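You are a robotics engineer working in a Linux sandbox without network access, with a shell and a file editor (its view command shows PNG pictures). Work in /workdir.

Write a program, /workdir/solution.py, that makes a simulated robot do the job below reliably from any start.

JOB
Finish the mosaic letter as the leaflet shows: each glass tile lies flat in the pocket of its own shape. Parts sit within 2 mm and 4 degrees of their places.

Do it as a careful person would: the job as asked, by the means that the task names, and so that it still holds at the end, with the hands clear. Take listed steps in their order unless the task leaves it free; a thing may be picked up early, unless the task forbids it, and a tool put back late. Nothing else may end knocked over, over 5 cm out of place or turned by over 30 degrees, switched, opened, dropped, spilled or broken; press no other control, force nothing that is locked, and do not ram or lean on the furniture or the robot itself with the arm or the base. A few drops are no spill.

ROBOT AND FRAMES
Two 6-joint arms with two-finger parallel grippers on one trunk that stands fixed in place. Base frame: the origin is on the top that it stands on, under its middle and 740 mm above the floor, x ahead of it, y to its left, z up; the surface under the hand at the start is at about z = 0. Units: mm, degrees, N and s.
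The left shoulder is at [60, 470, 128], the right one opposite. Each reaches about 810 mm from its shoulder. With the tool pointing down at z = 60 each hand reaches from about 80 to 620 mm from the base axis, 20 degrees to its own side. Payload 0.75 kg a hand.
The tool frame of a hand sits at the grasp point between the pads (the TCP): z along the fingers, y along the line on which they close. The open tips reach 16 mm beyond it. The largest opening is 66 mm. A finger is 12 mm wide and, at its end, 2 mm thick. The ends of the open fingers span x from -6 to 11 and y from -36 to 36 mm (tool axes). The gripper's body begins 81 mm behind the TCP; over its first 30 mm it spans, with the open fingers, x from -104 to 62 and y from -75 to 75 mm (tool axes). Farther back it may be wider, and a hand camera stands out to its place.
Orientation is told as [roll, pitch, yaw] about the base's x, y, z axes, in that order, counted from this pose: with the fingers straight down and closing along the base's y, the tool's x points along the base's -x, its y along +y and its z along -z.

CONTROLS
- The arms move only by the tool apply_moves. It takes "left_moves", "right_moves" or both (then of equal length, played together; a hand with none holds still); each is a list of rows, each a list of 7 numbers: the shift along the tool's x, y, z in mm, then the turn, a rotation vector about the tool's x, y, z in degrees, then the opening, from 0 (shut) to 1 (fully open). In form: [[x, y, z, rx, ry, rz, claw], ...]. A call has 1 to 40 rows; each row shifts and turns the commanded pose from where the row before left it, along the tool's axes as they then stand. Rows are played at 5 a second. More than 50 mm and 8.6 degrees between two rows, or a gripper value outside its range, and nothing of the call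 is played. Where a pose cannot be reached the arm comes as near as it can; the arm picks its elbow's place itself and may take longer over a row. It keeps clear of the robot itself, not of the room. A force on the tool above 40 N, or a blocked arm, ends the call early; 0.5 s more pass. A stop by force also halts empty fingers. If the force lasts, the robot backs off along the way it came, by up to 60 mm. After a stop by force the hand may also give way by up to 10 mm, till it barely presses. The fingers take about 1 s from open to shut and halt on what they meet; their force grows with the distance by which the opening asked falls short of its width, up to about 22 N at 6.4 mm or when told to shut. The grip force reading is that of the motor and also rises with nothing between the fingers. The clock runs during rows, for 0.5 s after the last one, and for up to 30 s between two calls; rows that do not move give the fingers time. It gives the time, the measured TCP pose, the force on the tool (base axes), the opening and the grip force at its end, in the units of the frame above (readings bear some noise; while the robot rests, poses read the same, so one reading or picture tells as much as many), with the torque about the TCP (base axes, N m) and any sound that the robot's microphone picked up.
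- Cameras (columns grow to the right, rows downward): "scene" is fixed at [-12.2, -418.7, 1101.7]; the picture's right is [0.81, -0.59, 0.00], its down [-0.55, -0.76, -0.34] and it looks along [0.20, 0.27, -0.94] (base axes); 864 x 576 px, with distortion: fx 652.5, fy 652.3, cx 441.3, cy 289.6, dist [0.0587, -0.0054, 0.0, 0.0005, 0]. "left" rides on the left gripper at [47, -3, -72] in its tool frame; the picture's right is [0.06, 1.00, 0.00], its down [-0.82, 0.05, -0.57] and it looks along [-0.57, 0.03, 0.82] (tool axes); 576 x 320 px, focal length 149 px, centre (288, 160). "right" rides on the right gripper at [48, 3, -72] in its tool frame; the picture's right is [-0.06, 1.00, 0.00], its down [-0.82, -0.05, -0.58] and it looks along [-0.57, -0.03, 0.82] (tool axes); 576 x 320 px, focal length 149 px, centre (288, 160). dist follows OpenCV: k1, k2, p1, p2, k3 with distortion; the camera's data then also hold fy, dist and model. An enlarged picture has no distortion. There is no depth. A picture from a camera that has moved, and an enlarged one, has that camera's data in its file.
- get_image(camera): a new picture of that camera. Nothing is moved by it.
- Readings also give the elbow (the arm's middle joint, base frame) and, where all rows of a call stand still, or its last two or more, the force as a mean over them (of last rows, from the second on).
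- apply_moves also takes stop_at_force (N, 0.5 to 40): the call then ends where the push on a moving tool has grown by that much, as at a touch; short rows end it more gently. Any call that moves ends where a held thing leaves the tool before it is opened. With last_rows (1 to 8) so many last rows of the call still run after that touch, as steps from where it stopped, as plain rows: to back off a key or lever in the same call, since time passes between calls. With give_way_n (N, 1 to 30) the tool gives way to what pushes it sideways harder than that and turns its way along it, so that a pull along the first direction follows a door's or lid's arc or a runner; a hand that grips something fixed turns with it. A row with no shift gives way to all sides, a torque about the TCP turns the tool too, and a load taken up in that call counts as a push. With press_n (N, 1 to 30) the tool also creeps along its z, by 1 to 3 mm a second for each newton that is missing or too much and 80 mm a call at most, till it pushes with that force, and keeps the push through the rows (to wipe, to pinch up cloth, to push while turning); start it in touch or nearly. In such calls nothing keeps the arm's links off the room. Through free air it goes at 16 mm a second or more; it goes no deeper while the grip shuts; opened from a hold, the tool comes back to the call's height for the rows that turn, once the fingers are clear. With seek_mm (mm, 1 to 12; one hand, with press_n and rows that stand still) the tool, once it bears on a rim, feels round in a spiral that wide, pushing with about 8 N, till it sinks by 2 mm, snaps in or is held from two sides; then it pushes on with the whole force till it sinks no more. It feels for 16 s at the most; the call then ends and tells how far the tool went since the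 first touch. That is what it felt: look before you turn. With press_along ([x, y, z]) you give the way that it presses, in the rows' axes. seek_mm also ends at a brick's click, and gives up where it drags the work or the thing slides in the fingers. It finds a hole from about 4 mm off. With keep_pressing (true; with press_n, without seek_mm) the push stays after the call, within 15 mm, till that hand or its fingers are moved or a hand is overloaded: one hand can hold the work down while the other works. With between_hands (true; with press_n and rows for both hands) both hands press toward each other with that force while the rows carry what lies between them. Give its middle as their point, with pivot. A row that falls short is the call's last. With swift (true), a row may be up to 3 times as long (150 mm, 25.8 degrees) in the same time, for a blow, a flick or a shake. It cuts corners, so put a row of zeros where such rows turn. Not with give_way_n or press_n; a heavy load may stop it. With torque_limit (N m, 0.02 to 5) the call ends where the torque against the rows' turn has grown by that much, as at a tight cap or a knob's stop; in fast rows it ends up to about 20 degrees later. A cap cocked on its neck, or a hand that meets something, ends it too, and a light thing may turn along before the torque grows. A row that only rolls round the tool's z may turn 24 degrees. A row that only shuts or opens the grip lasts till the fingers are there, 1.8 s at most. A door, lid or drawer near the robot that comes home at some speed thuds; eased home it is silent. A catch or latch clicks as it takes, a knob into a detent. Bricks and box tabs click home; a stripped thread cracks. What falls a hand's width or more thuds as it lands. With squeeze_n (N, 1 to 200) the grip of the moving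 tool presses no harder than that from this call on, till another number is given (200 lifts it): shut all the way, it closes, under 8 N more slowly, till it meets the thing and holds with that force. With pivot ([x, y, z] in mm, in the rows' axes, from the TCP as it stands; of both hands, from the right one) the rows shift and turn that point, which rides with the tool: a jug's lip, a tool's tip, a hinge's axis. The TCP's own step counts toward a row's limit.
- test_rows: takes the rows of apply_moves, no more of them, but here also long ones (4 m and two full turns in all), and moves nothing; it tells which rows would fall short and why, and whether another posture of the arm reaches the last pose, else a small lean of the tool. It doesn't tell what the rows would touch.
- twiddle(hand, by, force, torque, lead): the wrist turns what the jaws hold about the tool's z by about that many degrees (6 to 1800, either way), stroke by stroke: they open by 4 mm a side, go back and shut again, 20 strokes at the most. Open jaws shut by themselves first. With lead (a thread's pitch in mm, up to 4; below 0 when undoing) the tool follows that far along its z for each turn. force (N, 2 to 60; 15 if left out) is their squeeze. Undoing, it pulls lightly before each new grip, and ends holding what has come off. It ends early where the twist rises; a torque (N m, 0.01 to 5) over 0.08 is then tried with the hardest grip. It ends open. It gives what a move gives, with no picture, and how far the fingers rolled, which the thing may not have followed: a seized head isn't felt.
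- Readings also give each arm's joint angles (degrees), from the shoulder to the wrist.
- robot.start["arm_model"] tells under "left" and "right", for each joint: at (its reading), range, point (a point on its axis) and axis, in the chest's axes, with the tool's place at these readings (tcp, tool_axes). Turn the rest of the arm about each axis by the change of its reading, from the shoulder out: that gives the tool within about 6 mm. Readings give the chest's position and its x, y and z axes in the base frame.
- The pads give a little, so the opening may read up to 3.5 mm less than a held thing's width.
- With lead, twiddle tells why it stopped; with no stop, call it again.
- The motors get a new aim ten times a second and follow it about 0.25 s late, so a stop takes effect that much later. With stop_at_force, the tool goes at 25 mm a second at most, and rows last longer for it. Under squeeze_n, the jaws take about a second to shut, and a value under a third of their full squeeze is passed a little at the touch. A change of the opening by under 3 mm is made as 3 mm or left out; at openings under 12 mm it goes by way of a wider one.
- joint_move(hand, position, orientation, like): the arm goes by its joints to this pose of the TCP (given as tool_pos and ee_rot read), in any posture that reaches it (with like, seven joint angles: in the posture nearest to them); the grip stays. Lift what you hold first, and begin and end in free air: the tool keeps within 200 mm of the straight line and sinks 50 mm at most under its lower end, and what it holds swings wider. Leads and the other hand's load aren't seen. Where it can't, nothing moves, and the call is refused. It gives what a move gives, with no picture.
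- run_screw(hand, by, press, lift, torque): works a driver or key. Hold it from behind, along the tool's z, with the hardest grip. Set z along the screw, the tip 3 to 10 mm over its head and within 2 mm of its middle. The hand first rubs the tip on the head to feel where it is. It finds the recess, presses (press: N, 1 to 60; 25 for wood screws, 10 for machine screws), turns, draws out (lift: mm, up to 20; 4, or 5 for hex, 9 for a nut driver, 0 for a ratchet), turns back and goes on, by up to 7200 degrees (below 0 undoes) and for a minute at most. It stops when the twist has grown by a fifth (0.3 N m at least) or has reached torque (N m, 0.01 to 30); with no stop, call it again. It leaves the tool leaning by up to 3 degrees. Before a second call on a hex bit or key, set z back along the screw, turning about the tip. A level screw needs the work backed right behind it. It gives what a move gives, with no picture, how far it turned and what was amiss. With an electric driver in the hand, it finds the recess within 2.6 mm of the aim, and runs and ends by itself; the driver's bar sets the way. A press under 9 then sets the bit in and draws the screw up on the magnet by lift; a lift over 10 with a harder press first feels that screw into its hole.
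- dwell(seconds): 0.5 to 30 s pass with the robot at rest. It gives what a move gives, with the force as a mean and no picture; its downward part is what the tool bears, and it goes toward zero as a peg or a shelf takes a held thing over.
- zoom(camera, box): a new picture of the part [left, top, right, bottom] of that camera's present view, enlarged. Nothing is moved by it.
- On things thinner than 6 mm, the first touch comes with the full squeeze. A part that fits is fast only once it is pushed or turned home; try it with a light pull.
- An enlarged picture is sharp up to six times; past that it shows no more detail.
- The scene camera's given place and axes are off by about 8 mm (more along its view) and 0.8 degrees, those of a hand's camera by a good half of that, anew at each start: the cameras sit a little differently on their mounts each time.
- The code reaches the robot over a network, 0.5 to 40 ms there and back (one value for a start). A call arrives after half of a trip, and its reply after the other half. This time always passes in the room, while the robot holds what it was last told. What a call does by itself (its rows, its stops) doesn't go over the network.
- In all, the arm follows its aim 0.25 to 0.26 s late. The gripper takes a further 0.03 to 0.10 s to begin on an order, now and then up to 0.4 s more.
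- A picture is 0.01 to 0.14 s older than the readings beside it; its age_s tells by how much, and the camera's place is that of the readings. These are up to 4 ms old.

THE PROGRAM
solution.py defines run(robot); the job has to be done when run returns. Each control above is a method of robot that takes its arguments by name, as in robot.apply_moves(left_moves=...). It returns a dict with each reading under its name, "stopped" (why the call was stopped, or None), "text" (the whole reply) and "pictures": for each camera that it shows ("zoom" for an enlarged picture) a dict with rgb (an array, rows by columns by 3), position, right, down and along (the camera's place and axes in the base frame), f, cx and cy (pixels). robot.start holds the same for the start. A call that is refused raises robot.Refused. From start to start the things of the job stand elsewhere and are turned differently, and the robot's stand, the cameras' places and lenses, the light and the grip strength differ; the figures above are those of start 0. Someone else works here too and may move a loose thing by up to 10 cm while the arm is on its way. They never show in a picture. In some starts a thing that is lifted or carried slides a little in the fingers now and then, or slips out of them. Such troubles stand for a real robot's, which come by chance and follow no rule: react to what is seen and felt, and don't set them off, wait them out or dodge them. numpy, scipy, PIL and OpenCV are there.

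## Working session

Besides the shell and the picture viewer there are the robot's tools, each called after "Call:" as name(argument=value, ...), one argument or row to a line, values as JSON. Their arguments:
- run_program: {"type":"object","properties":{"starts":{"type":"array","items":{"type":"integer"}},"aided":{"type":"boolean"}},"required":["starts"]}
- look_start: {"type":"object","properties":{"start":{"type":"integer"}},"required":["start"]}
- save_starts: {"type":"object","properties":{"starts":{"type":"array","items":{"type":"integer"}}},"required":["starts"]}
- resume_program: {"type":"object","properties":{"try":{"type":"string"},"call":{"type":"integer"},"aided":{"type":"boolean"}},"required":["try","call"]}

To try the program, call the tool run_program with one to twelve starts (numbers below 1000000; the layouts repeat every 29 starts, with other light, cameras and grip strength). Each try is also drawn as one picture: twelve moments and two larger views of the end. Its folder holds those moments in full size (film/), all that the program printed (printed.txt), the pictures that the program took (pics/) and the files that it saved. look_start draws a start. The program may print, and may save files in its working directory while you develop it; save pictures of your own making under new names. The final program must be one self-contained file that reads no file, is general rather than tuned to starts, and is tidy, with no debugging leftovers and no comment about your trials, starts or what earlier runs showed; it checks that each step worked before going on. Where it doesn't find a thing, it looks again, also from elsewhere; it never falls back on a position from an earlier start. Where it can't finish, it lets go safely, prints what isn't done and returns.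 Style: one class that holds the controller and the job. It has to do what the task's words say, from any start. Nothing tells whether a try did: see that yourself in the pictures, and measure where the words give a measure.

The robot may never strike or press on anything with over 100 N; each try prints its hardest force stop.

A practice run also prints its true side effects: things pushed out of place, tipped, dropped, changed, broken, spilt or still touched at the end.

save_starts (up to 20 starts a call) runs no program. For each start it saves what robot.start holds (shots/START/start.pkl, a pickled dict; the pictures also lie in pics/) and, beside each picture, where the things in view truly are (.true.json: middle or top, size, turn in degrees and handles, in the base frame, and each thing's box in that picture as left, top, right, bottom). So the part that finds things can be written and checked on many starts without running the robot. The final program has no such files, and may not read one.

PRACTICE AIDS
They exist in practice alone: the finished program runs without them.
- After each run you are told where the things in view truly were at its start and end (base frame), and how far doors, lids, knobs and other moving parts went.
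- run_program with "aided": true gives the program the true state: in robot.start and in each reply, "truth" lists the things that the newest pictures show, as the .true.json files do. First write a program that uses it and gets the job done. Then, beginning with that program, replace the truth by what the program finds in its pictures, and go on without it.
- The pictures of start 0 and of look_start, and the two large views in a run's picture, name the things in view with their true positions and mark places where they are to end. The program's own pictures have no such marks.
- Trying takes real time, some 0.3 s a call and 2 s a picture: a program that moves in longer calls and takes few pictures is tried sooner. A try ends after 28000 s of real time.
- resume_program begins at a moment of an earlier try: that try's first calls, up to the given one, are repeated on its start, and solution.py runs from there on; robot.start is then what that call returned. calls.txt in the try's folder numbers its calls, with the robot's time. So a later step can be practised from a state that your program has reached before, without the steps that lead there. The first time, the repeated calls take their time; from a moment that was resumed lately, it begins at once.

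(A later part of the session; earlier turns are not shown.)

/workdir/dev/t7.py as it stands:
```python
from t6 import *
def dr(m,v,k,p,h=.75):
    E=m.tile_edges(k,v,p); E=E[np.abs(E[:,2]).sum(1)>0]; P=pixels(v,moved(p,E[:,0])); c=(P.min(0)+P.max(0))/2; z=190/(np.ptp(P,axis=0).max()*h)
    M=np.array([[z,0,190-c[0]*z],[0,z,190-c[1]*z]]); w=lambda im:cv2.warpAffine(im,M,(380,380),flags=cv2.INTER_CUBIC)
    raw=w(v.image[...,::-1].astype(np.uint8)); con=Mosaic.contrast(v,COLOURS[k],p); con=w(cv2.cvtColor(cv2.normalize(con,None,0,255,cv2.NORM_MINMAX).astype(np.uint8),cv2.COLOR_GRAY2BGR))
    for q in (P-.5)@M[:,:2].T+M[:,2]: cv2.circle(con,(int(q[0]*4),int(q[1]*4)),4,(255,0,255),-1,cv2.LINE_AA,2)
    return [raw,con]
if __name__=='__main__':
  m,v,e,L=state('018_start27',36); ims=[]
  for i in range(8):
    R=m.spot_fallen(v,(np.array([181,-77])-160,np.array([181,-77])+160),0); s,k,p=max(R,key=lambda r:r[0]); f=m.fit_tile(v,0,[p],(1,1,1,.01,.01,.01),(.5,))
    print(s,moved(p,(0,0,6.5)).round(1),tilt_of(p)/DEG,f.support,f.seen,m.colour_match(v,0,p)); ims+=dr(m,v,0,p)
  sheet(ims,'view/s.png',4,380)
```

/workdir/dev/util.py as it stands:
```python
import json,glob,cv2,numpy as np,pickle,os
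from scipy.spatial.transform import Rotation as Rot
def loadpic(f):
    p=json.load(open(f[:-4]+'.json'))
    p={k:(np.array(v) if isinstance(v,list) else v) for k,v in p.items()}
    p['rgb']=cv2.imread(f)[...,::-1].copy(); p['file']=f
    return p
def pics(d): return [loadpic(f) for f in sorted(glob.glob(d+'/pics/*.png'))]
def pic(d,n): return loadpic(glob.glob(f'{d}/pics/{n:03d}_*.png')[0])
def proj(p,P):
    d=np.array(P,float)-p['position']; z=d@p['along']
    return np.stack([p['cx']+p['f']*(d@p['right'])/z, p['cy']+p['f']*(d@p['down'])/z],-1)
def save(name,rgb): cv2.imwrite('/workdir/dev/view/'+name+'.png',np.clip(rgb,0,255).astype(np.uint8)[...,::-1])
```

Call:
run_program(
  starts=[25,16,28,24,18,15],
  aided=true,
)

```text
start 25: the program ran to its end; ended at 568 s after 459 calls; force stops 0; side effects: none; picture: runs/022_start25/film.png
truly, at the start (base frame, mm): glass tile middle [147.0, -364.0, 7.0], turned 40.0 degrees; glass tile middle [129.0, 246.0, 7.0], turned -93.0 degrees; glass tile middle [257.0, -484.0, 7.0], turned 7.0 degrees; glass tile middle [261.0, 377.0, 7.0], turned 67.0 degrees; glass tile middle [396.0, -481.0, 7.0], turned -88.0 degrees; glass tile middle [62.0, -103.0, 7.0], turned 44.0 degrees; glass tile middle [401.0, -599.0, 7.0], turned -18.0 degrees; glass tile middle [91.0, -200.0, 7.0], turned -110.0 degrees; glass tile middle [320.0, 191.0, 7.0], turned 58.0 degrees; glass tile middle [421.0, 57.0, 7.0], turned 135.0 degrees; glass tile middle [291.0, 97.0, 7.0], turned -127.0 degrees; glass tile middle [395.0, -386.0, 7.0], turned -138.0 degrees; mosaic letter blank middle [302.0, -110.0, 16.0], turned -90.0 degrees; leaflet middle [581.0, -156.0, 133.0], turned -90.0 degrees
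truly, at the end (base frame, mm): glass tile middle [380.0, -26.0, 33.0], turned -90.0 degrees; glass tile middle [346.0, -25.0, 33.0], turned -90.0 degrees; glass tile middle [308.0, -26.0, 33.0], turned -89.0 degrees; glass tile middle [268.0, -31.0, 33.0], turned -90.0 degrees; glass tile middle [240.0, -55.0, 33.0], turned -89.0 degrees; glass tile middle [224.0, -83.0, 33.0], turned -90.0 degrees; glass tile middle [223.0, -116.0, 33.0], turned -90.0 degrees; glass tile middle [233.0, -161.0, 33.0], turned -90.0 degrees; glass tile middle [270.0, -186.0, 33.0], turned -90.0 degrees; glass tile middle [318.0, -194.0, 33.0], turned -90.0 degrees; glass tile middle [355.0, -194.0, 33.0], turned -90.0 degrees; glass tile middle [386.0, -194.0, 33.0], turned -90.0 degrees; glue bottle middle [600.0, 460.0, 88.0], turned -80.0 degrees; mosaic letter blank middle [302.0, -110.0, 16.0], turned -90.0 degrees; leaflet middle [581.0, -156.0, 133.0], turned -90.0 degrees; masking tape middle [600.0, -680.0, 13.0], turned -40.0 degrees
the right arm stopped in row 4 (right hand): the held thing left the tool; the commanded pose is now the measured one; looking again
All twelve tiles lie flat in their pockets.

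start 16: the program ran to its end; ended at 680 s after 517 calls; force stops 0; side effects: none; picture: runs/022_start16/film.png
truly, at the start (base frame, mm): glass tile middle [181.0, -291.0, 7.0], turned -146.0 degrees; glass tile middle [294.0, 240.0, 7.0], turned 40.0 degrees; glass tile middle [333.0, -311.0, 7.0], turned 60.0 degrees; glass tile middle [70.0, 258.0, 7.0], turned -75.0 degrees; glass tile middle [369.0, -510.0, 7.0], turned -71.0 degrees; glass tile middle [165.0, 61.0, 7.0], turned -79.0 degrees; glass tile middle [269.0, -417.0, 7.0], turned -117.0 degrees; glass tile middle [301.0, 62.0, 7.0], turned 75.0 degrees; glass tile middle [453.0, 308.0, 7.0], turned 51.0 degrees; glass tile middle [225.0, 146.0, 7.0], turned 46.0 degrees; glass tile middle [237.0, -517.0, 7.0], turned -154.0 degrees; leaflet middle [551.0, -111.0, 133.0], turned -87.0 degrees; mosaic letter blank middle [302.0, -110.0, 16.0], turned -90.0 degrees
truly, at the end (base frame, mm): glass tile middle [380.0, -26.0, 33.0], turned -90.0 degrees; glass tile middle [347.0, -26.0, 33.0], turned -90.0 degrees; glass tile middle [308.0, -27.0, 33.0], turned -90.0 degrees; glass tile middle [269.0, -32.0, 33.0], turned -90.0 degrees; glass tile middle [241.0, -56.0, 33.0], turned -90.0 degrees; glass tile middle [224.0, -83.0, 33.0], turned -90.0 degrees; glass tile middle [223.0, -116.0, 33.0], turned -90.0 degrees; glass tile middle [233.0, -161.0, 33.0], turned -90.0 degrees; glass tile middle [269.0, -185.0, 33.0], turned -90.0 degrees; glass tile middle [318.0, -193.0, 33.0], turned -90.0 degrees; glass tile middle [356.0, -194.0, 33.0], turned -90.0 degrees; glass tile middle [385.0, -195.0, 33.0], turned -90.0 degrees; glue bottle middle [600.0, 460.0,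 88.0], turned -80.0 degrees; mosaic letter blank middle [302.0, -110.0, 16.0], turned -90.0 degrees; masking tape middle [600.0, -680.0, 13.0], turned -40.0 degrees; leaflet middle [551.0, -111.0, 133.0], turned -87.0 degrees
All twelve tiles lie flat in their pockets.

start 28: the program ran to its end; ended at 678 s after 518 calls; force stops 0; side effects: none; picture: runs/022_start28/film.png
truly, at the start (base frame, mm): glass tile middle [150.0, -285.0, 7.0], turned 88.0 degrees; glass tile middle [369.0, 497.0, 7.0], turned -65.0 degrees; glass tile middle [115.0, -349.0, 7.0], turned -100.0 degrees; glass tile middle [289.0, 269.0, 7.0], turned -87.0 degrees; glass tile middle [43.0, -111.0, 7.0], turned 91.0 degrees; glass tile middle [222.0, 203.0, 7.0], turned 105.0 degrees; glass tile middle [399.0, -295.0, 7.0], turned -29.0 degrees; glass tile middle [331.0, -169.0, 7.0], turned 173.0 degrees; glass tile middle [99.0, 146.0, 7.0], turned -159.0 degrees; glass tile middle [309.0, 356.0, 7.0], turned -130.0 degrees; glass tile middle [453.0, 375.0, 7.0], turned -129.0 degrees; glass tile middle [464.0, -164.0, 7.0], turned 2.0 degrees; mosaic letter blank middle [302.0, 40.0, 16.0], turned -90.0 degrees; leaflet middle [576.0, 92.0, 133.0], turned -91.0 degrees
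truly, at the end (base frame, mm): glass tile middle [379.0, 126.0, 33.0], turned -89.0 degrees; glass tile middle [345.0, 126.0, 33.0], turned -89.0 degrees; glass tile middle [308.0, 125.0, 33.0], turned -89.0 degrees; glass tile middle [269.0, 119.0, 33.0], turned -90.0 degrees; glass tile middle [242.0, 95.0, 33.0], turned -89.0 degrees; glass tile middle [225.0, 68.0, 33.0], turned -89.0 degrees; glass tile middle [224.0, 34.0, 33.0], turned -89.0 degrees; glass tile middle [235.0, -11.0, 33.0], turned -90.0 degrees; glass tile middle [272.0, -34.0, 33.0], turned -89.0 degrees; glass tile middle [321.0, -42.0, 33.0], turned -89.0 degrees; glass tile middle [358.0, -43.0, 33.0], turned -90.0 degrees; glass tile middle [388.0, -42.0, 33.0], turned -89.0 degrees; masking tape middle [600.0, -530.0, 13.0], turned -40.0 degrees; glue bottle middle [600.0, 610.0, 88.0], turned -80.0 degrees
tile 11 does not lie flat in its pocket; looking again
All twelve tiles lie flat in their pockets.

start 24: the program ran to its end; ended at 582 s after 459 calls; force stops 0; side effects: none; picture: runs/022_start24/film.png
truly, at the start (base frame, mm): glass tile middle [400.0, -343.0, 7.0], turned 145.0 degrees; glass tile middle [5.0, 123.0, 7.0], turned -90.0 degrees; glass tile middle [289.0, -242.0, 7.0], turned -75.0 degrees; glass tile middle [406.0, 328.0, 7.0], turned -175.0 degrees; glass tile middle [266.0, -330.0, 7.0], turned -48.0 degrees; glass tile middle [306.0, 341.0, 7.0], turned 100.0 degrees; glass tile middle [295.0, -487.0, 7.0], turned -85.0 degrees; glass tile middle [29.0, -92.0, 7.0], turned 11.0 degrees; glass tile middle [194.0, 414.0, 7.0], turned 175.0 degrees; glass tile middle [256.0, 163.0, 7.0], turned -21.0 degrees; glass tile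 middle [306.0, 277.0, 7.0], turned -167.0 degrees; glass tile middle [99.0, -280.0, 7.0], turned 130.0 degrees; mosaic letter blank middle [252.0, -10.0, 16.0], turned -90.0 degrees; leaflet middle [519.0, -54.0, 133.0], turned -87.0 degrees
truly, at the end (base frame, mm): glass tile middle [329.0, 74.0, 33.0], turned -90.0 degrees; glass tile middle [295.0, 74.0, 33.0], turned -90.0 degrees; glass tile middle [258.0, 73.0, 33.0], turned -90.0 degrees; glass tile middle [218.0, 69.0, 33.0], turned -90.0 degrees; glass tile middle [190.0, 44.0, 33.0], turned -90.0 degrees; glass tile middle [174.0, 17.0, 33.0], turned -89.0 degrees; glass tile middle [173.0, -17.0, 33.0], turned -90.0 degrees; glass tile middle [183.0, -61.0, 33.0], turned -90.0 degrees; glass tile middle [220.0, -84.0, 33.0], turned -90.0 degrees; glass tile middle [268.0, -94.0, 33.0], turned -90.0 degrees; glass tile middle [306.0, -94.0, 33.0], turned -90.0 degrees; glass tile middle [336.0, -95.0, 33.0], turned -90.0 degrees; glue bottle middle [550.0, 560.0, 88.0], turned -80.0 degrees; masking tape middle [550.0, -580.0, 13.0], turned -40.0 degrees
tile 3 is not where it was; looking again
All twelve tiles lie flat in their pockets.

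start 18: the program ran to its end; ended at 683 s after 507 calls; force stops 0; side effects: none; picture: runs/022_start18/film.png
truly, at the start (base frame, mm): glass tile middle [168.0, -58.0, 7.0], turned -159.0 degrees; glass tile middle [388.0, 533.0, 7.0], turned -67.0 degrees; glass tile middle [230.0, -148.0, 7.0], turned -54.0 degrees; glass tile middle [301.0, 318.0, 7.0], turned 68.0 degrees; glass tile middle [295.0, -216.0, 7.0], turned 93.0 degrees; glass tile middle [56.0, 239.0, 7.0], turned 40.0 degrees; glass tile middle [328.0, -120.0, 7.0], turned -49.0 degrees; glass tile middle [9.0, -102.0, 7.0], turned -141.0 degrees; glass tile middle [218.0, 338.0, 7.0], turned 15.0 degrees; glass tile middle [218.0, 502.0, 7.0], turned -27.0 degrees; glass tile middle [339.0, 614.0, 7.0], turned 115.0 degrees; glass tile middle [280.0, -42.0, 7.0], turned -13.0 degrees; masking tape middle [550.0, -430.0, 13.0], turned -40.0 degrees; leaflet middle [533.0, 124.0, 133.0], turned -89.0 degrees; mosaic letter blank middle [252.0, 140.0, 16.0], turned -90.0 degrees; glue bottle middle [550.0, 710.0, 88.0], turned -80.0 degrees
truly, at the end (base frame, mm): glass tile middle [329.0, 224.0, 33.0], turned -90.0 degrees; glass tile middle [295.0, 224.0, 33.0], turned -90.0 degrees; glass tile middle [258.0, 224.0, 33.0], turned -90.0 degrees; glass tile middle [218.0, 219.0, 33.0], turned -90.0 degrees; glass tile middle [190.0, 195.0, 33.0], turned -90.0 degrees; glass tile middle [175.0, 168.0, 33.0], turned -90.0 degrees; glass tile middle [173.0, 133.0, 33.0], turned -90.0 degrees; glass tile middle [183.0, 89.0, 33.0], turned -90.0 degrees; glass tile middle [220.0, 65.0, 33.0], turned -90.0 degrees; glass tile middle [268.0, 57.0, 33.0], turned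 -90.0 degrees; glass tile middle [306.0, 56.0, 33.0], turned -90.0 degrees; glass tile middle [336.0, 56.0, 33.0], turned -90.0 degrees; masking tape middle [550.0, -430.0, 13.0], turned -40.0 degrees; mosaic letter blank middle [252.0, 140.0, 16.0], turned -90.0 degrees; glue bottle middle [550.0, 710.0, 88.0], turned -80.0 degrees; leaflet middle [533.0, 124.0, 133.0], turned -89.0 degrees
the right arm stopped in row 4 (right hand): the held thing left the tool; the commanded pose is now the measured one; looking again
tile 8 is not where it was; looking again
tile 8 is not where it was; looking again
All twelve tiles lie flat in their pockets.

start 15: the program ran to its end; ended at 644 s after 510 calls; force stops 0; side effects: none; picture: runs/022_start15/film.png
truly, at the start (base frame, mm): glass tile middle [275.0, -270.0, 7.0], turned 75.0 degrees; glass tile middle [323.0, 444.0, 7.0], turned 51.0 degrees; glass tile middle [510.0, -317.0, 7.0], turned -11.0 degrees; glass tile middle [442.0, 269.0, 7.0], turned -34.0 degrees; glass tile middle [248.0, -384.0, 7.0], turned 21.0 degrees; glass tile middle [328.0, 251.0, 7.0], turned -6.0 degrees; glass tile middle [387.0, -184.0, 7.0], turned 125.0 degrees; glass tile middle [121.0, -318.0, 7.0], turned 146.0 degrees; glass tile middle [255.0, 224.0, 7.0], turned 10.0 degrees; glass tile middle [154.0, 370.0, 7.0], turned 132.0 degrees; glass tile middle [230.0, 323.0, 7.0], turned -162.0 degrees; glass tile middle [306.0, -164.0, 7.0], turned 22.0 degrees; mosaic letter blank middle [302.0, 40.0, 16.0], turned -90.0 degrees; leaflet middle [549.0, -6.0, 133.0], turned -93.0 degrees
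truly, at the end (base frame, mm): glass tile middle [379.0, 124.0, 33.0], turned -90.0 degrees; glass tile middle [346.0, 124.0, 33.0], turned -90.0 degrees; glass tile middle [308.0, 124.0, 33.0], turned -90.0 degrees; glass tile middle [268.0, 118.0, 33.0], turned -90.0 degrees; glass tile middle [240.0, 94.0, 33.0], turned -90.0 degrees; glass tile middle [225.0, 68.0, 33.0], turned -90.0 degrees; glass tile middle [223.0, 33.0, 33.0], turned -90.0 degrees; glass tile middle [233.0, -11.0, 33.0], turned -90.0 degrees; glass tile middle [270.0, -35.0, 33.0], turned -90.0 degrees; glass tile middle [318.0, -44.0, 33.0], turned -90.0 degrees; glass tile middle [355.0, -44.0, 33.0], turned -90.0 degrees; glass tile middle [386.0, -45.0, 33.0], turned -90.0 degrees; masking tape middle [600.0, -530.0, 13.0], turned -40.0 degrees; glue bottle middle [600.0, 610.0, 88.0], turned -80.0 degrees
All twelve tiles lie flat in their pockets.
```

```bash
cd /workdir; grep -n "TROUBLE\|RECOVER\|PLAN\|DRAG\|SEATED\|LOWER\|END\|FIND\|FOUND" runs/022_start28/log.txt | cut -c1-170
```

```text
15:  62 FIND [0, 1, 2, 3, 4, 5, 6, 7, 8, 9, 10, 11]
26:  75 FOUND missing []
27:  79 PLAN 0 green [147 -286 0] right lean 0 stage 0 tilt 0 cost 0.0 -> [130 -75] (11s; real 185)
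38: 106 PLAN 0 green [131 -78 0] left lean 0 stage 0 tilt 0 cost 0.0  (7s; real 220)
51: 136    LOWER [-0.7 0.1 0.4 0.8 1.7 0.0] F [-7.6, 8.4, 3.9]
55: 138    SEATED 0 True s0.87 z -1.4..-0.1 xy 0.7 
56: 138 PLAN 1 yellow [375 494 0] left lean 0 stage 0 tilt 0 cost 0.4  (1s; real 266)
68: 162    LOWER [-0.1 0.7 0.5 0.4 0.2 0.0] F [-1.9, 3.6, 2.9]
72: 164    SEATED 1 True s0.88 z -1.2..-0.6 xy 0.3 
73: 168 PLAN 2 blue [116 -347 0] right lean 12 stage 0 tilt 0 cost 0.1 -> [130 -75] (11s; real 314)
84: 186 PLAN 2 blue [129 -77 0] left lean 0 stage 0 tilt 0 cost 0.0  (1s; real 336)
96: 215    LOWER [0.3 0.2 -1.0 0.9 1.1 0.3] F [1.1, -1.6, 4.7]
100: 217    SEATED 2 True s1.00 z -1.2..-0.9 xy 0.2 
101: 217 PLAN 3 white [298 268 0] left lean 0 stage 0 tilt 0 cost 0.2  (1s; real 382)
113: 237    LOWER [0.4 0.5 -0.2 0.6 0.2 -0.2] F [-3.7, 5.1, 4.9]
117: 240    SEATED 3 True s1.00 z -0.5..0.1 xy 0.7 
118: 240 PLAN 4 orange [43 -111 0] left lean 0 stage 0 tilt 0 cost 0.3  (2s; real 420)
130: 275    LOWER [0.4 -0.1 -0.3 1.0 0.2 -0.0] F [-0.7, 0.8, 6.7]
134: 277    SEATED 4 True s1.00 z -0.5..0.0 xy 0.8 
135: 277 PLAN 5 green [225 204 0] left lean 0 stage 0 tilt 0 cost 0.7  (1s; real 473)
148: 301    LOWER [-0.1 1.1 -1.6 0.8 -0.1 -0.0] F [-3.5, 7.4, 7.0]
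152: 303    SEATED 5 True s1.00 z -2.0..-1.7 xy 1.0 
153: 303 PLAN 6 red [400 -300 0] right lean 0 stage 0 tilt 0 cost 0.5  (1s; real 511)
165: 333    LOWER [-0.5 0.1 -0.4 -0.6 -0.1 0.1] F [-1.7, -5.7, 5.7]
169: 335    SEATED 6 True s1.00 z -0.5..0.1 xy 0.3 
170: 335 PLAN 7 white [338 -173 0] right lean 0 stage 0 tilt 0 cost 0.0  (0s; real 552)
182: 356    LOWER [-0.3 -0.5 -0.9 -0.4 0.0 -0.0] F [-5.4, -15.6, 2.2]
186: 358    SEATED 7 True s0.99 z -1.2..-0.5 xy 0.4 
187: 358 PLAN 8 blue [103 145 0] left lean 0 stage 0 tilt 0 cost 1.2  (1s; real 585)
199: 394    LOWER [-0.1 1.1 -0.6 -0.2 -0.5 -0.1] F [-0.3, 3.8, 9.7]
203: 396    SEATED 8 True s1.00 z -0.8..-0.2 xy 0.9 
204: 396 PLAN 9 yellow [314 354 0] left lean 0 stage 0 tilt 0 cost 0.0  (1s; real 635)
215: 430    LOWER [-0.5 0.0 -1.2 0.2 0.1 -0.1] F [-9.5, 20.0, 1.2]
219: 432    SEATED 9 True s1.00 z -1.3..-0.3 xy 0.3 
220: 432 PLAN 10 red [460 376 0] left lean 12 stage 0 tilt 0 cost 0.2  (1s; real 688)
232: 472    LOWER [-2.8 -2.2 0.6 -1.0 -0.1 -0.0] F [-2.4, 5.4, 2.9]
236: 474    SEATED 10 False s1.00 z 2.4..4.1 xy 2.7 
240: 476    SEATED 10 False s0.86 z 2.9..3.3 xy 2.9 
245: 484    SEATED 10 False s1.00 z -1.0..5.7 xy 3.5 
246: 484 TROUBLE tile 11 does not lie flat in its pocket
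247: 484 RECOVER 10 [373 -24 80]
251: 493 PLAN 10 red [357 -47 26] NONE (0s; real 777)
252: 493 DRAG 10 right lean 0 [0 45 0]
258: 510 PLAN 10 red [359 -41 25] NONE (0s; real 803)
259: 510 DRAG 10 right lean 0 [0 45 0]
265: 522 PLAN 10 red [359 -41 25] NONE (0s; real 821)
266: 522 DRAG 10 right lean 0 [-17 42 0]
275: 544 PLAN 10 red [357 -41 25] NONE (0s; real 856)
276: 544 DRAG 10 right lean 0 [17 -42 0]
283: 555 PLAN 10 red [358 -41 24] NONE (0s; real 872)
284: 555 DRAG 10 right lean 0 [42 17 0]
291: 566 PLAN 10 red [360 -40 25] NONE (0s; real 888)
292: 566 DRAG 10 right lean 0 [0 45 0]
298: 576 PLAN 10 red [361 -40 25] right lean 13 stage 0 tilt 1 cost 0.2  (0s; real 903)
312: 602    LOWER [-0.5 -0.4 0.1 -0.5 -0.3 -0.1] F [-8.5, -12.9, 3.6]
316: 606    SEATED 10 True s1.00 z -0.6..-0.5 xy 0.7 
317: 606 PLAN 11 orange [468 -163 0] right lean 0 stage 0 tilt 0 cost 0.0  (0s; real 946)
329: 636    LOWER [-0.5 -0.1 0.6 -0.3 0.8 0.1] F [-5.7, -7.0, 2.2]
333: 638    SEATED 11 True s1.00 z -0.8..0.2 xy 0.9 
337: 645    SEATED 0 True s1.00 z -3.2..-2.1 xy 0.6 
341: 646    SEATED 1 True s1.00 z -1.1..-0.7 xy 0.6 
345: 647    SEATED 2 True s1.00 z -0.9..-0.3 xy 0.6 
349: 648    SEATED 3 True s1.00 z 0.2..0.4 xy 0.5 
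353: 650    SEATED 4 True s1.00 z -0.2..0.1 xy 0.8 
357: 651    SEATED 5 True s0.90 z -3.3..-3.1 xy 0.3 
361: 652    SEATED 6 True s1.00 z -0.6..-0.5 xy 1.4 
365: 654    SEATED 7 True s1.00 z -1.1..-0.5 xy 0.7 
369: 656    SEATED 8 True s1.00 z -0.9..-0.1 xy 0.8 
373: 659    SEATED 9 True s0.99 z -1.3..-0.6 xy 0.3 
377: 667    SEATED 10 True s1.00 z -1.1..-0.3 xy 1.3 
381: 674    SEATED 11 True s1.00 z -0.3..-0.1 xy 0.8 
382: 678 END real 1035 [3, 2, 3, 2, 2, 2, 2, 2, 2, 2, 9, 2]
```

View /workdir/runs/022_start28/film.png

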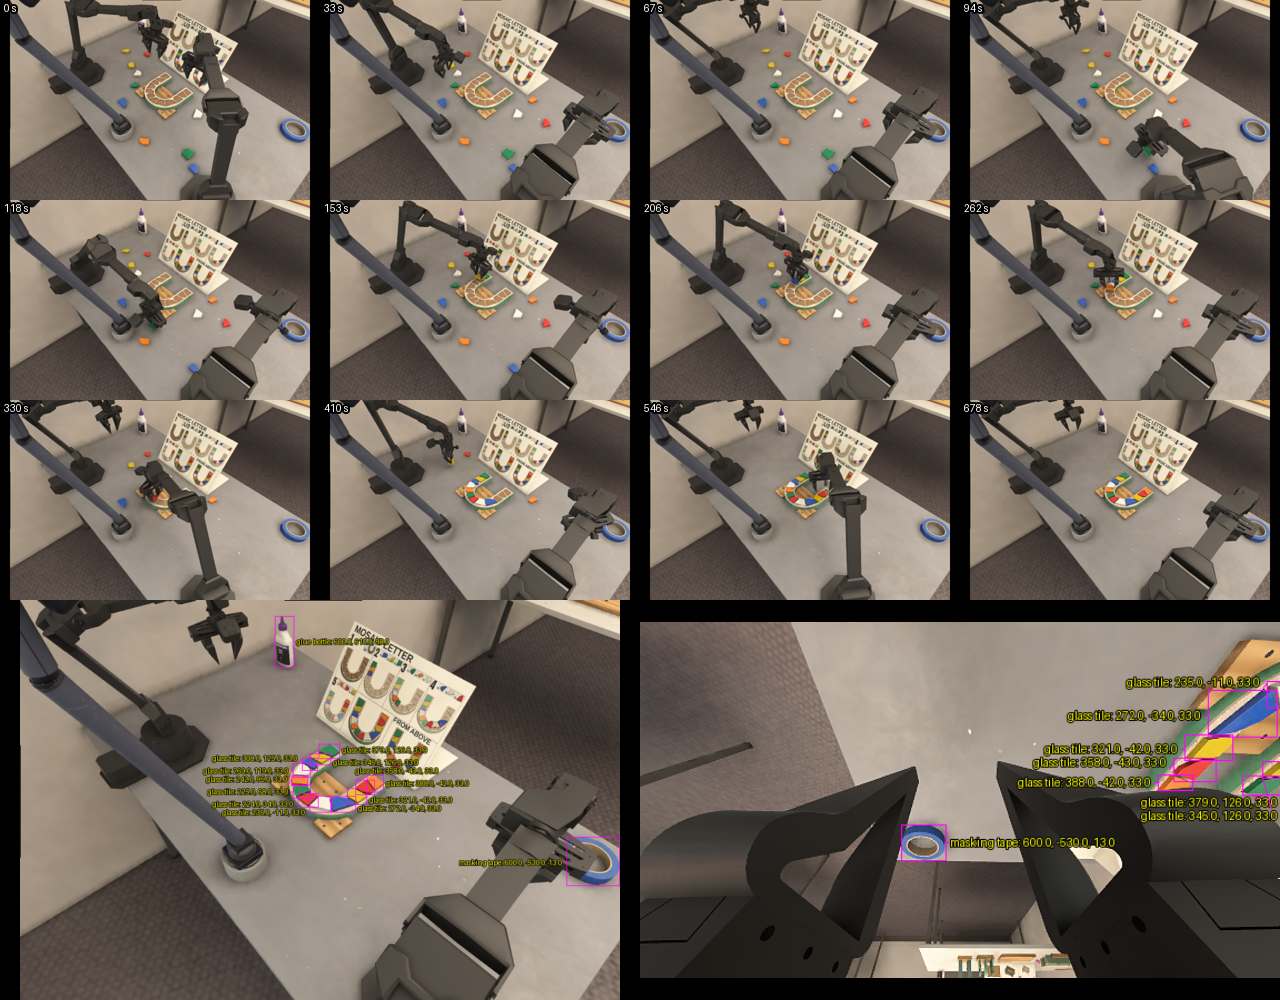

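```bash
cd /workdir && sed -n 220,316p runs/022_start28/log.txt | cut -c1-190; cat dev/show.py; cat dev/nd.py; cat dev/rs.py; cat dev/st.py
```

```text
 432 PLAN 10 red [460 376 0] left lean 12 stage 0 tilt 0 cost 0.2  (1s; real 688)
 443    fit #86 red s1.00 n118 z 0.3 tilt 0.0 d [-0.9 0.0 0.3 0.0 0.0 -0.5]
 444    steer [-1.8 3.5 -11.5 0.2 0.5 -0.2] -> 1 True [-1.9 -0.0 -3.2 0.2 0.5 0.0]
 446    steer [-0.6 0.5 -0.3 0.1 0.4 -0.3] -> 0 True 
 447    fit #87 red s1.00 n98 z 0.6 tilt 0.1 d [0.2 -0.4 0.3 0.1 0.1 -0.1]
 447    load [-0.6 0.1 -0.9 -0.2 -0.4 0.2] open 39.5/40.5
 448    route n47 zmax 120 mid-room 22 0.8s
 460    fit #88 red s0.58 n40 z 41.3 tilt 0.5 d [1.6 -0.1 -0.2 0.0 0.1 0.0]
 460    fit #88 red s0.97 n74 z 38.2 tilt 1.4 d [-1.9 0.7 -3.3 0.1 -1.7 -0.6]
 460    load [-3.4 -0.6 1.8 -0.2 1.3 0.8] open 39.5/40.5
 460    fit #88 pocket s0.92 n183 z -0.1 tilt 0.2 d [0.2 0.0 -0.1 0.1 0.2 0.0]
 471    steer [3.2 -0.4 6.6 -0.4 -0.1 -0.1] -> 10 False [2.9 1.4 1.2 0.8 0.1 -0.0]
 472    LOWER [-2.8 -2.2 0.6 -1.0 -0.1 -0.0] F [-2.4, 5.4, 2.9]
 474    fit #89 pocket s0.94 n183 z -0.4 tilt 0.3 d [-0.2 0.2 -0.4 0.1 0.3 0.1]
 474    fit #89 red s0.57 n52 z 26.3 tilt 0.3 d [0.5 -2.0 -0.0 0.0 0.0 0.0]
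 474    fit #89 red s1.00 n91 z 29.5 tilt 2.6 d [-0.5 -0.6 3.2 0.2 2.3 -0.2]
 474    SEATED 10 False s1.00 z 2.4..4.1 xy 2.7 
 476    fit #90 pocket s0.96 n154 z 0.0 tilt 0.2 d [0.0 0.1 0.0 0.1 0.2 0.0]
 476    fit #90 red s0.60 n55 z 26.8 tilt 0.2 d [0.3 -3.2 0.0 0.0 0.0 0.6]
 476    fit #90 red s0.86 n78 z 29.8 tilt 0.4 d [0.2 0.6 3.1 -0.4 0.1 0.2]
 476    SEATED 10 False s0.86 z 2.9..3.3 xy 2.9 
 484    fit #91 pocket s0.94 n178 z -0.3 tilt 0.1 d [-0.2 0.3 -0.3 -0.1 0.1 0.0]
 484    fit #91 red s0.62 n56 z 26.8 tilt 0.1 d [0.7 -1.8 -0.0 0.0 0.0 0.2]
 484    fit #91 red s0.71 n65 z 27.9 tilt 1.9 d [-0.3 -0.6 1.1 -0.9 1.5 0.7]
 484    fit #91 perched red s1.00 n91 z 29.9 tilt 8.7 d [-0.8 -3.4 3.1 -5.2 6.9 0.5]
 484    SEATED 10 False s1.00 z -1.0..5.7 xy 3.5 
 484 TROUBLE tile 11 does not lie flat in its pocket
 484 RECOVER 10 [373 -24 80]
 488   search [374 -24]
 493   spot #92-92 glimpse 11:0.87(468,-164) 11:0.63(251,-71) 1s
 493   spot #94-94 FALLEN 10:1.00(357,-47,26,t12) 1s
 493 PLAN 10 red [357 -47 26] NONE (0s; real 777)
 493 DRAG 10 right lean 0 [0 45 0]
 498    fit #95 red s0.64 n69 z 24.4 tilt 0.0 d [2.6 4.4 -1.9 -0.0 0.0 3.0]
 498    fit #95 perched red s0.91 n111 z 28.2 tilt 6.1 d [0.3 2.5 2.5 7.8 -0.0 1.3]
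 504    steer [1.6 2.9 -14.0 -0.4 0.3 -0.2] -> 3 True [-1.2 -1.0 -4.5 -0.5 0.8 0.0]
 508   search [358 1]
 510   spot #97-97 FALLEN 10:0.99(359,-41,25,t2) 1s
 510 PLAN 10 red [359 -41 25] NONE (0s; real 803)
 510 DRAG 10 right lean 0 [0 45 0]
 512    fit #98 red s1.00 n126 z 26.0 tilt 0.0 d [-0.4 0.0 1.2 0.0 -0.0 -0.2]
 512    fit #98 perched red s0.99 n119 z 25.6 tilt 1.4 d [-0.2 0.3 0.8 0.0 0.4 0.3]
 516    steer [-1.1 4.7 -14.5 0.5 -0.1 -0.1] -> 2 True [0.5 0.6 0.7 0.1 -0.1 0.1]
 520   search [358 4]
 522   spot #100-100 FALLEN 10:0.98(359,-41,25,t1) 1s
 522 PLAN 10 red [359 -41 25] NONE (0s; real 821)
 522 DRAG 10 right lean 0 [-17 42 0]
 524    fit #101 red s1.00 n120 z 25.9 tilt 0.0 d [-0.4 -0.3 1.1 0.0 -0.0 -0.1]
 524    fit #101 perched red s1.00 n120 z 25.6 tilt 1.2 d [-0.3 0.0 0.8 0.0 0.2 0.2]
 528    steer [-0.5 1.9 -14.7 0.3 0.0 0.1] -> 2 True [-0.0 -0.1 -0.7 -0.3 -0.1 0.1]
 532   search [341 0]
 536   spot #102-102 glimpse 11:0.68(215,-71) 0s
 536   spot #104-106 FALLEN 10:0.75(356,-46,43,t45) 10:0.58(397,-51,30,t152) 10:0.62(451,-138,31,t32) 8s
 536   search [421 0]
 544   spot #108-108 FALLEN 10:1.00(357,-41,25,t4) 1s
 544 PLAN 10 red [357 -41 25] NONE (0s; real 856)
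 544 DRAG 10 right lean 0 [17 -42 0]
 546    fit #109 red s1.00 n109 z 25.9 tilt 0.0 d [0.5 -0.3 1.1 0.0 0.0 -0.3]
 546    fit #109 perched red s0.99 n116 z 25.5 tilt 1.1 d [0.8 -0.0 0.7 -2.5 -3.2 -0.2]
 549    steer [0.3 1.1 -11.1 0.2 -0.1 -0.0] -> 1 True [1.5 0.7 0.9 0.1 -0.2 -0.0]
 553   search [375 -83]
 555   spot #110-110 glimpse 11:0.80(467,-164) 0s
 555   spot #111-111 FALLEN 10:0.99(358,-41,24,t3) 1s
 555 PLAN 10 red [358 -41 24] NONE (0s; real 872)
 555 DRAG 10 right lean 0 [42 17 0]
 557    fit #112 red s1.00 n118 z 25.9 tilt 0.0 d [-0.0 -0.9 2.0 0.0 -0.0 -0.5]
 557    fit #112 perched red s1.00 n119 z 25.7 tilt 0.8 d [0.1 -0.7 1.9 -2.6 -2.2 -0.3]
 560    steer [0.2 -1.5 -11.0 0.3 -0.1 -0.0] -> 1 True [-0.1 -1.1 -2.5 0.1 0.2 -0.3]
 564   search [400 -25]
 566   spot #113-113 glimpse 11:0.91(467,-164) 0s
 566   spot #114-114 FALLEN 10:1.00(360,-40,25,t2) 1s
 566 PLAN 10 red [360 -40 25] NONE (0s; real 888)
 566 DRAG 10 right lean 0 [0 45 0]
 568    fit #115 red s0.99 n117 z 25.9 tilt 0.0 d [-0.4 -0.1 1.4 0.0 -0.0 -0.4]
 568    fit #115 perched red s0.99 n119 z 25.5 tilt 1.0 d [-0.1 0.1 1.0 -1.4 -1.4 -0.3]
 570    steer [1.3 0.6 -11.3 0.9 -0.3 -0.2] -> 1 True [-0.9 -1.5 -2.7 0.0 0.5 -0.2]
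 575   search [360 5]
 576   spot #117-117 FALLEN 10:0.97(361,-40,25,t1) 1s
 576 PLAN 10 red [361 -40 25] right lean 13 stage 0 tilt 1 cost 0.2  (0s; real 903)
 581    fit #118 red s1.00 n97 z 26.3 tilt 0.0 d [-0.8 -0.1 1.1 0.0 0.0 0.0]
 581    fit #118 perched red s0.97 n114 z 25.9 tilt 4.7 d [-1.4 -0.5 0.7 -4.5 3.8 0.6]
 581    steer [0.1 -0.8 -3.6 -0.7 0.8 -0.0] -> 0 True 
 586    steer [1.8 0.4 1.6 -0.0 -0.2 0.3] -> 4 True [-0.7 0.1 0.3 -0.1 0.1 0.0]
 588    fit #119 red s0.99 n70 z 26.3 tilt 0.0 d [-0.0 0.1 0.1 -0.0 0.0 0.1]
 588    load [-0.8 -0.1 -0.5 -0.1 -0.1 -0.2] open 39.5/40.5
 589    route n3 zmax 58 mid-room -1 0.0s
 590    fit #120 red s0.70 n48 z 49.5 tilt 0.5 d [1.9 -0.6 1.2 -0.1 0.3 0.4]
 590    fit #120 red s1.00 n97 z 47.2 tilt 0.8 d [0.2 -0.0 -1.2 -0.1 -1.0 0.2]
 590    load [-1.0 -0.1 0.6 -0.1 0.9 -0.4] open 39.5/40.5
 590    fit #120 pocket s0.94 n174 z -0.1 tilt 0.2 d [0.8 0.7 -0.1 0.1 0.2 0.9]
 592    steer [1.8 1.0 -2.7 -0.1 1.1 0.6] -> 2 True [-1.3 1.1 2.2 0.0 0.3 -0.3]
 601    steer [1.6 -0.2 1.9 0.2 -0.2 -0.1] -> 8 True [0.2 -0.1 0.1 0.1 0.5 0.1]
 602    LOWER [-0.5 -0.4 0.1 -0.5 -0.3 -0.1] F [-8.5, -12.9, 3.6]
 606    fit #121 pocket s0.97 n195 z -0.1 tilt 0.2 d [0.9 0.9 -0.1 0.0 0.2 0.8]
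 606    fit #121 red s1.00 n91 z 26.7 tilt 0.2 d [0.1 -0.5 -0.0 -0.0 -0.0 -0.2]
 606    fit #121 red s1.00 n91 z 26.2 tilt 0.2 d [-0.1 -0.0 -0.5 -0.1 0.0 -0.2]
 606    SEATED 10 True s1.00 z -0.6..-0.5 xy 0.7 
import sys; sys.path.insert(0,'/workdir/dev')
from util import *; from core import *; from sheet import sheet
def load(run):
    d=sorted(glob.glob(f'/workdir/runs/{run}'))[-1]; L=pickle.load(open(d+'/log.pkl','rb')); F=sorted(glob.glob(d+'/pics/*zoom.png')); return L,F
def view_of(L,F,n):
    e=[l for l in L if l['ev']=='look' and l['n']==n][0]; p=loadpic(F[n]); v=Mosaic.make_view(p); v.pose=e['pose']; v.covers=list(e['covers']); v.n=n; return v,e
def draw(L,F,n,W=760,marks=True):
    v,e=view_of(L,F,n); z=W/v.image.shape[1]; im=cv2.resize(v.image[...,::-1].astype(np.uint8),None,fx=z,fy=z,interpolation=cv2.INTER_CUBIC)
    fits=[l for l in L if l['ev']=='fit' and l['n']==n and l['edges'] is not None]
    for l in fits if marks else []:
        for p in pixels(v,moved(l['pose'],l['edges'][:,0]))*z-.5:
            if np.abs(p).max()<5000: cv2.circle(im,(int(p[0]*4),int(p[1]*4)),4,(255,0,255) if l['kind']!='pocket' else (255,255,0),-1,cv2.LINE_AA,2)
    cv2.putText(im,'#%d %s '%(n,e['cam'])+' '.join('%d/%d'%(l['m'],l['v']) for l in fits[:4]),(4,16),0,.5,(0,255,255),1)
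    return im
if __name__=='__main__':
    cols=int(sys.argv[1]); W=1520//cols; ims=[]
    for a in sys.argv[2:]:
        if '_' in a: L,F=load(a)
        else: ims.append(draw(L,F,int(a.rstrip('r')),W,not a.endswith('r')))
    sheet(ims,'/workdir/dev/view/s.png',cols,W)
from rs import *
def nd(run,t0,t1):
    m,e,L=at(run,t0)
    for i,l in enumerate(L):
        if l['ev']=='play' and t0<l['t']<t1:
            arm=m.arms[l['arm']=='right']; n=L[i+1] if L[i+1]['ev']=='nudge' else None; f=lambda x:' '.join('%5.2f'%y for y in x/DEG)
            print(l['t'],m.forward(arm,l['q'])[0][:3,3].round(1),'want',f(n['change']) if n else '-','got',f(l['q']-l['q0']),'lead',f((l['aims'][-1]-l['q'])[:3]),'F',l['force'])
    print((l['q']/DEG).round() if 'q' in l else '')
if __name__=='__main__':
    for a in sys.argv[1:]: r,t0,t1=a.split(':'); nd(r,float(t0),float(t1))
from t7 import *
def at(run,t):
    """state at robot time t"""
    L,F=load(run); m=p1.setup(int(run.split('start')[1])%29); A=pickle.load(open(f'../runs/{run}/arms.pkl','rb'))
    for a,b in zip(m.arms,A): vars(a).update(b); a.load=None
    Q={}; 
    for l in L:
        if l['ev']=='play':
            if l['t']>t+.6: break
            Q[l['arm']]=l
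        if l['ev']=='look': e=l
    m.blank,m.leaflet,m.loose,m.laid=e['blank'],e['leaflet'],dict(e['loose']),set(e['laid'])
    m.joints=lambda a:Q[a.name]['q']; m.opening=lambda a:max(Q[a.name]['gap'],40)
    for a in m.arms:
        if a.name in Q: a.aim=Q[a.name]['aims'][-1]; a.gap=Q[a.name]['gap']
    m.park=lambda a:None
    return m,e,L
def why(m,arm,goal):
    cl=m.clearance
    def c(g,*a,**k):
        r=cl(g,*a,**k); print('  ',len(g),r.round(1),[int(np.argmin([cl([x],*a,**k)[i] for x in g])) for i in range(3)]); return r
    m.clearance=c; end=m.solve(arm,goal); print('q',(m.joints(arm)/DEG).round(),None if end is None else (end/DEG).round(),m.grip_pose(arm)[:3,3].round(),goal[:3,3].round())
    if end is not None: print(m.route(arm,end) is not None)
    m.clearance=cl
if __name__=='__main__':
  for run,t,side,k,lean in [('019_start1',444,0,9,12),('019_start0',266,0,5,0),('019_start27',169,1,2,12)]:
    m,e,L=at(run,t); arm=m.arms[side]; i=[j for j,l in enumerate(L) if l is e][0]; f=[l for l in L[i:i+4] if l['ev']=='fit' and l['n']==e['n']][-1]
    arm.load=SimpleNamespace(tile=k,pose=inverse(e['grip'])@f['pose']); del m.loose[k]
    why(m,arm,raised(m.blank@m.seats[k],21)@inverse(arm.load.pose))
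import sys,glob,re,numpy as np
Z=[];low=[];nn=[];S=[];loads=[]
for d in sorted(sum([glob.glob('/workdir/runs/%s_start*'%a) for a in sys.argv[1:]],[])):
    seq=''; prev=None
    for l in open(d+'/log.txt'):
        if 'LOWER' in l:
            v=[float(x) for x in l.split('[')[1].split(']')[0].split()]; low.append(v[2]); seq+='+' if v[2]<2.2 else '-'; nn.append(prev)
        if 'steer' in l: m=re.search(r'-> (\d+) (\w+)',l); prev=(int(m[1]),m[2]=='True')
        if 'SEATED' in l:
            m=re.search(r'SEATED (\d+) (\w+) s([\d.]+) z (\S+)\.\.(\S+) xy (\S+)',l); r=[float(m[i]) for i in(3,4,5,6)]; S.append(r)
            if m[2]!='True' or r[0]<.7 or max(-r[1],r[2])>1.8 or r[3]>2.2 or 'noseat' in l: print('   ',d[14:],l.strip())
    print(d[14:],seq,[l.strip() for l in open(d+'/log.txt') if ' END ' in l])
low=np.array(low); S=np.array(S); nn=np.array(nn)
print('plunges',len(low),'ok %.2f'%(low<2.2).mean(),'nudges %.1f'%nn[:,0].mean(),'arrived %.2f'%nn[:,1].mean(),'ok|arrived %.2f'%(low<2.2)[nn[:,1]>0].mean(),np.histogram(low,np.arange(-3,5.1,.5))[0])
print('seated pct 1/10/50/90/99',np.percentile(S,[1,10,50,90,99],axis=0).T.round(2).tolist())
```

```bash
cd /workdir/dev && python3 st.py 022; python3 nd.py 022_start28:459:475; python3 show.py 3 022_start28 88 89 91 98 119 120; grep -h "TROUBLE" ../runs/022*/log.txt
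```

```text
    022_start15 347    SEATED 5 True s1.00 z -2.3..-1.1 xy 0.6
    022_start15 623    SEATED 5 True s1.00 z -2.1..-1.6 xy 0.5
022_start15 +++++++-+++++ ['644 END real 959 [3, 2, 3, 2, 2, 2, 2, 3, 2, 3, 2, 2]']
    022_start16 185    SEATED 0 True s0.98 z -2.1..-1.1 xy 1.0
    022_start16 670    SEATED 5 True s1.00 z -2.2..-1.8 xy 0.9
022_start16 ++++++++++++ ['680 END real 1064 [2, 2, 2, 2, 2, 2, 3, 2, 2, 3, 3, 2]']
    022_start18 115    SEATED 0 True s0.93 z -2.1..-1.9 xy 0.3
    022_start18 317    SEATED 5 True s1.00 z -2.2..-1.7 xy 1.2
    022_start18 392    SEATED 6 True s0.88 z -2.1..-1.0 xy 1.2
    022_start18 665    SEATED 0 True s0.95 z -3.4..-2.0 xy 0.5
    022_start18 672    SEATED 5 True s0.90 z -2.6..-2.4 xy 0.4
022_start18 ++++++---++++-++ ['683 END real 1091 [2, 2, 3, 2, 3, 2, 3, 6, 2, 2, 2, 2]']
    022_start24 348    SEATED 7 True s1.00 z -2.0..-1.6 xy 0.7
    022_start24 558    SEATED 0 True s1.00 z -2.1..-0.9 xy 0.7
    022_start24 565    SEATED 5 True s0.99 z -2.1..-1.5 xy 1.0
022_start24 ++++++++-++++ ['582 END real 923 [3, 2, 3, 2, 2, 2, 2, 2, 3, 3, 3, 2]']
    022_start25 147    SEATED 0 True s1.00 z -2.1..-0.9 xy 0.5
    022_start25 550    SEATED 0 True s1.00 z -1.9..-1.1 xy 0.8
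    022_start25 558    SEATED 5 True s1.00 z -2.4..-2.1 xy 0.7
022_start25 ++++++++++++ ['568 END real 880 [3, 2, 2, 2, 2, 2, 3, 2, 3, 3, 3, 2]']
    022_start28 303    SEATED 5 True s1.00 z -2.0..-1.7 xy 1.0
    022_start28 474    SEATED 10 False s1.00 z 2.4..4.1 xy 2.7
    022_start28 476    SEATED 10 False s0.86 z 2.9..3.3 xy 2.9
    022_start28 484    SEATED 10 False s1.00 z -1.0..5.7 xy 3.5
    022_start28 645    SEATED 0 True s1.00 z -3.2..-2.1 xy 0.6
    022_start28 651    SEATED 5 True s0.90 z -3.3..-3.1 xy 0.3
022_start28 +++++++++++++ ['678 END real 1035 [3, 2, 3, 2, 2, 2, 2, 2, 2, 2, 9, 2]']
plunges 79 ok 0.92 nudges 5.6 arrived 0.91 ok|arrived 0.93 [ 0  0  3  6 19 17 14 10  3  1  0  2  1  3  0  0]
seated pct 1/10/50/90/99 [[0.87, 0.95, 1.0, 1.0, 1.0], [-3.25, -2.04, -0.9, -0.36, 1.66], [-2.26, -1.26, -0.2, 0.4, 3.73], [0.2, 0.3, 0.6, 1.0, 2.81]]
459.5 [358.4 -44.9  48.5] want - got 53.47 42.38 -74.95 -19.07 39.78 -261.78 lead  0.17  0.03 -1.53 F [-12.1, 25.1, -3.6]
461.1 [361.3 -46.   37.7] want - got -0.71  1.72 -1.47  1.46  0.06 -0.31 lead -0.27  0.18 -1.88 F [-10.2, 19.7, -3.1]
462.1 [364.6 -47.   48.7] want  0.00 -0.42 -0.28 -0.74  0.00 -0.12 got -0.00 -1.28  0.56 -0.72 -0.69  0.18 lead  0.12 -2.56 -1.23 F [12.8, -24.1, -1.4]
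463.0 [364.4 -47.2  40.7] want  0.00  0.44  0.00  0.00  0.00 -0.19 got  0.04  0.81 -0.07 -0.03 -0.26 -0.16 lead  0.08 -0.32 -0.33 F [-5.3, 7.9, 1.6]
464.1 [364.2 -46.1  39.4] want  0.00 -0.53  0.41 -0.11  0.00  0.00 got -0.02 -0.12  0.48 -0.03 -0.16  0.08 lead  0.14 -3.32  0.24 F [8.3, -15.3, -3.3]
465.1 [363.2 -46.1  42.6] want  0.00 -0.52  0.13  0.00  0.00  0.00 got  0.07 -0.77  0.87  0.03 -0.43  0.19 lead  0.07 -2.89 -0.47 F [13.5, -27.5, 1.1]
466.0 [365.1 -47.5  48.9] want  0.00  0.00 -0.20 -0.27  0.00  0.00 got  0.03 -0.29 -0.52 -0.37  0.09  0.06 lead  0.09 -2.00 -0.31 F [-2.0, 6.1, -3.3]
467.0 [364.1 -47.   40. ] want  0.00  0.35  0.22  0.00  0.00 -0.12 got  0.04  0.81  0.06  0.09 -0.13 -0.25 lead  0.08 -0.63 -0.02 F [-9.4, 17.4, -1.3]
467.9 [364.  -45.8  41. ] want  0.00 -0.54  0.33 -0.17  0.00  0.21 got  0.04  0.02 -0.21 -0.22  0.48  0.41 lead  0.08 -3.55  0.46 F [-1.0, 4.7, -7.0]
468.8 [363.  -46.5  41.9] want  0.00 -0.29  0.00  0.00  0.00 -0.25 got  0.07 -0.07 -0.06  0.12  0.07 -0.18 lead  0.05 -3.46  0.07 F [1.7, -1.8, -6.3]
469.8 [364.3 -47.4  47.7] want  0.00 -0.18  0.00 -0.38  0.00  0.00 got  0.03 -0.66  0.26 -0.32 -0.37  0.20 lead  0.09 -2.88 -0.25 F [9.0, -15.5, -1.5]
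470.7 [361.6 -47.8  43.1] want -0.62  0.24  0.00  1.62  0.00 -0.80 got -0.35  0.44 -0.22  1.72  0.20 -0.50 lead -0.25 -0.64 -0.03 F [-6.3, 11.3, 0.6]
472.0 [361.5 -48.   37.4] want - got -0.02  0.42  0.25  0.09 -0.46 -0.00 lead  0.01 -0.14 -0.28 F [-2.4, 5.4, 2.9]
473.0 [361.5 -47.9  37.2] want - got -0.01  0.02 -0.00  0.02  0.02 -0.01 lead  0.02 -0.16 -0.28 F [-2.1, 5.3, 1.9]
474.3 [361.1 -48.1  60.6] want - got -0.00  0.42 -5.30  0.16  4.97 -0.92 lead -0.15 -0.79 -0.47 F [-11.7, 23.3, -3.4]
[  6. -25. 115.  -3.  89.   3.]
 333 TROUBLE the right arm stopped in row 4 (right hand): the held thing left the tool; the commanded pose is now the measured one
 396 TROUBLE tile 8 is not where it was
 451 TROUBLE tile 8 is not where it was
 167 TROUBLE tile 3 is not where it was
 319 TROUBLE the right arm stopped in row 4 (right hand): the held thing left the tool; the commanded pose is now the measured one
 484 TROUBLE tile 11 does not lie flat in its pocket
```

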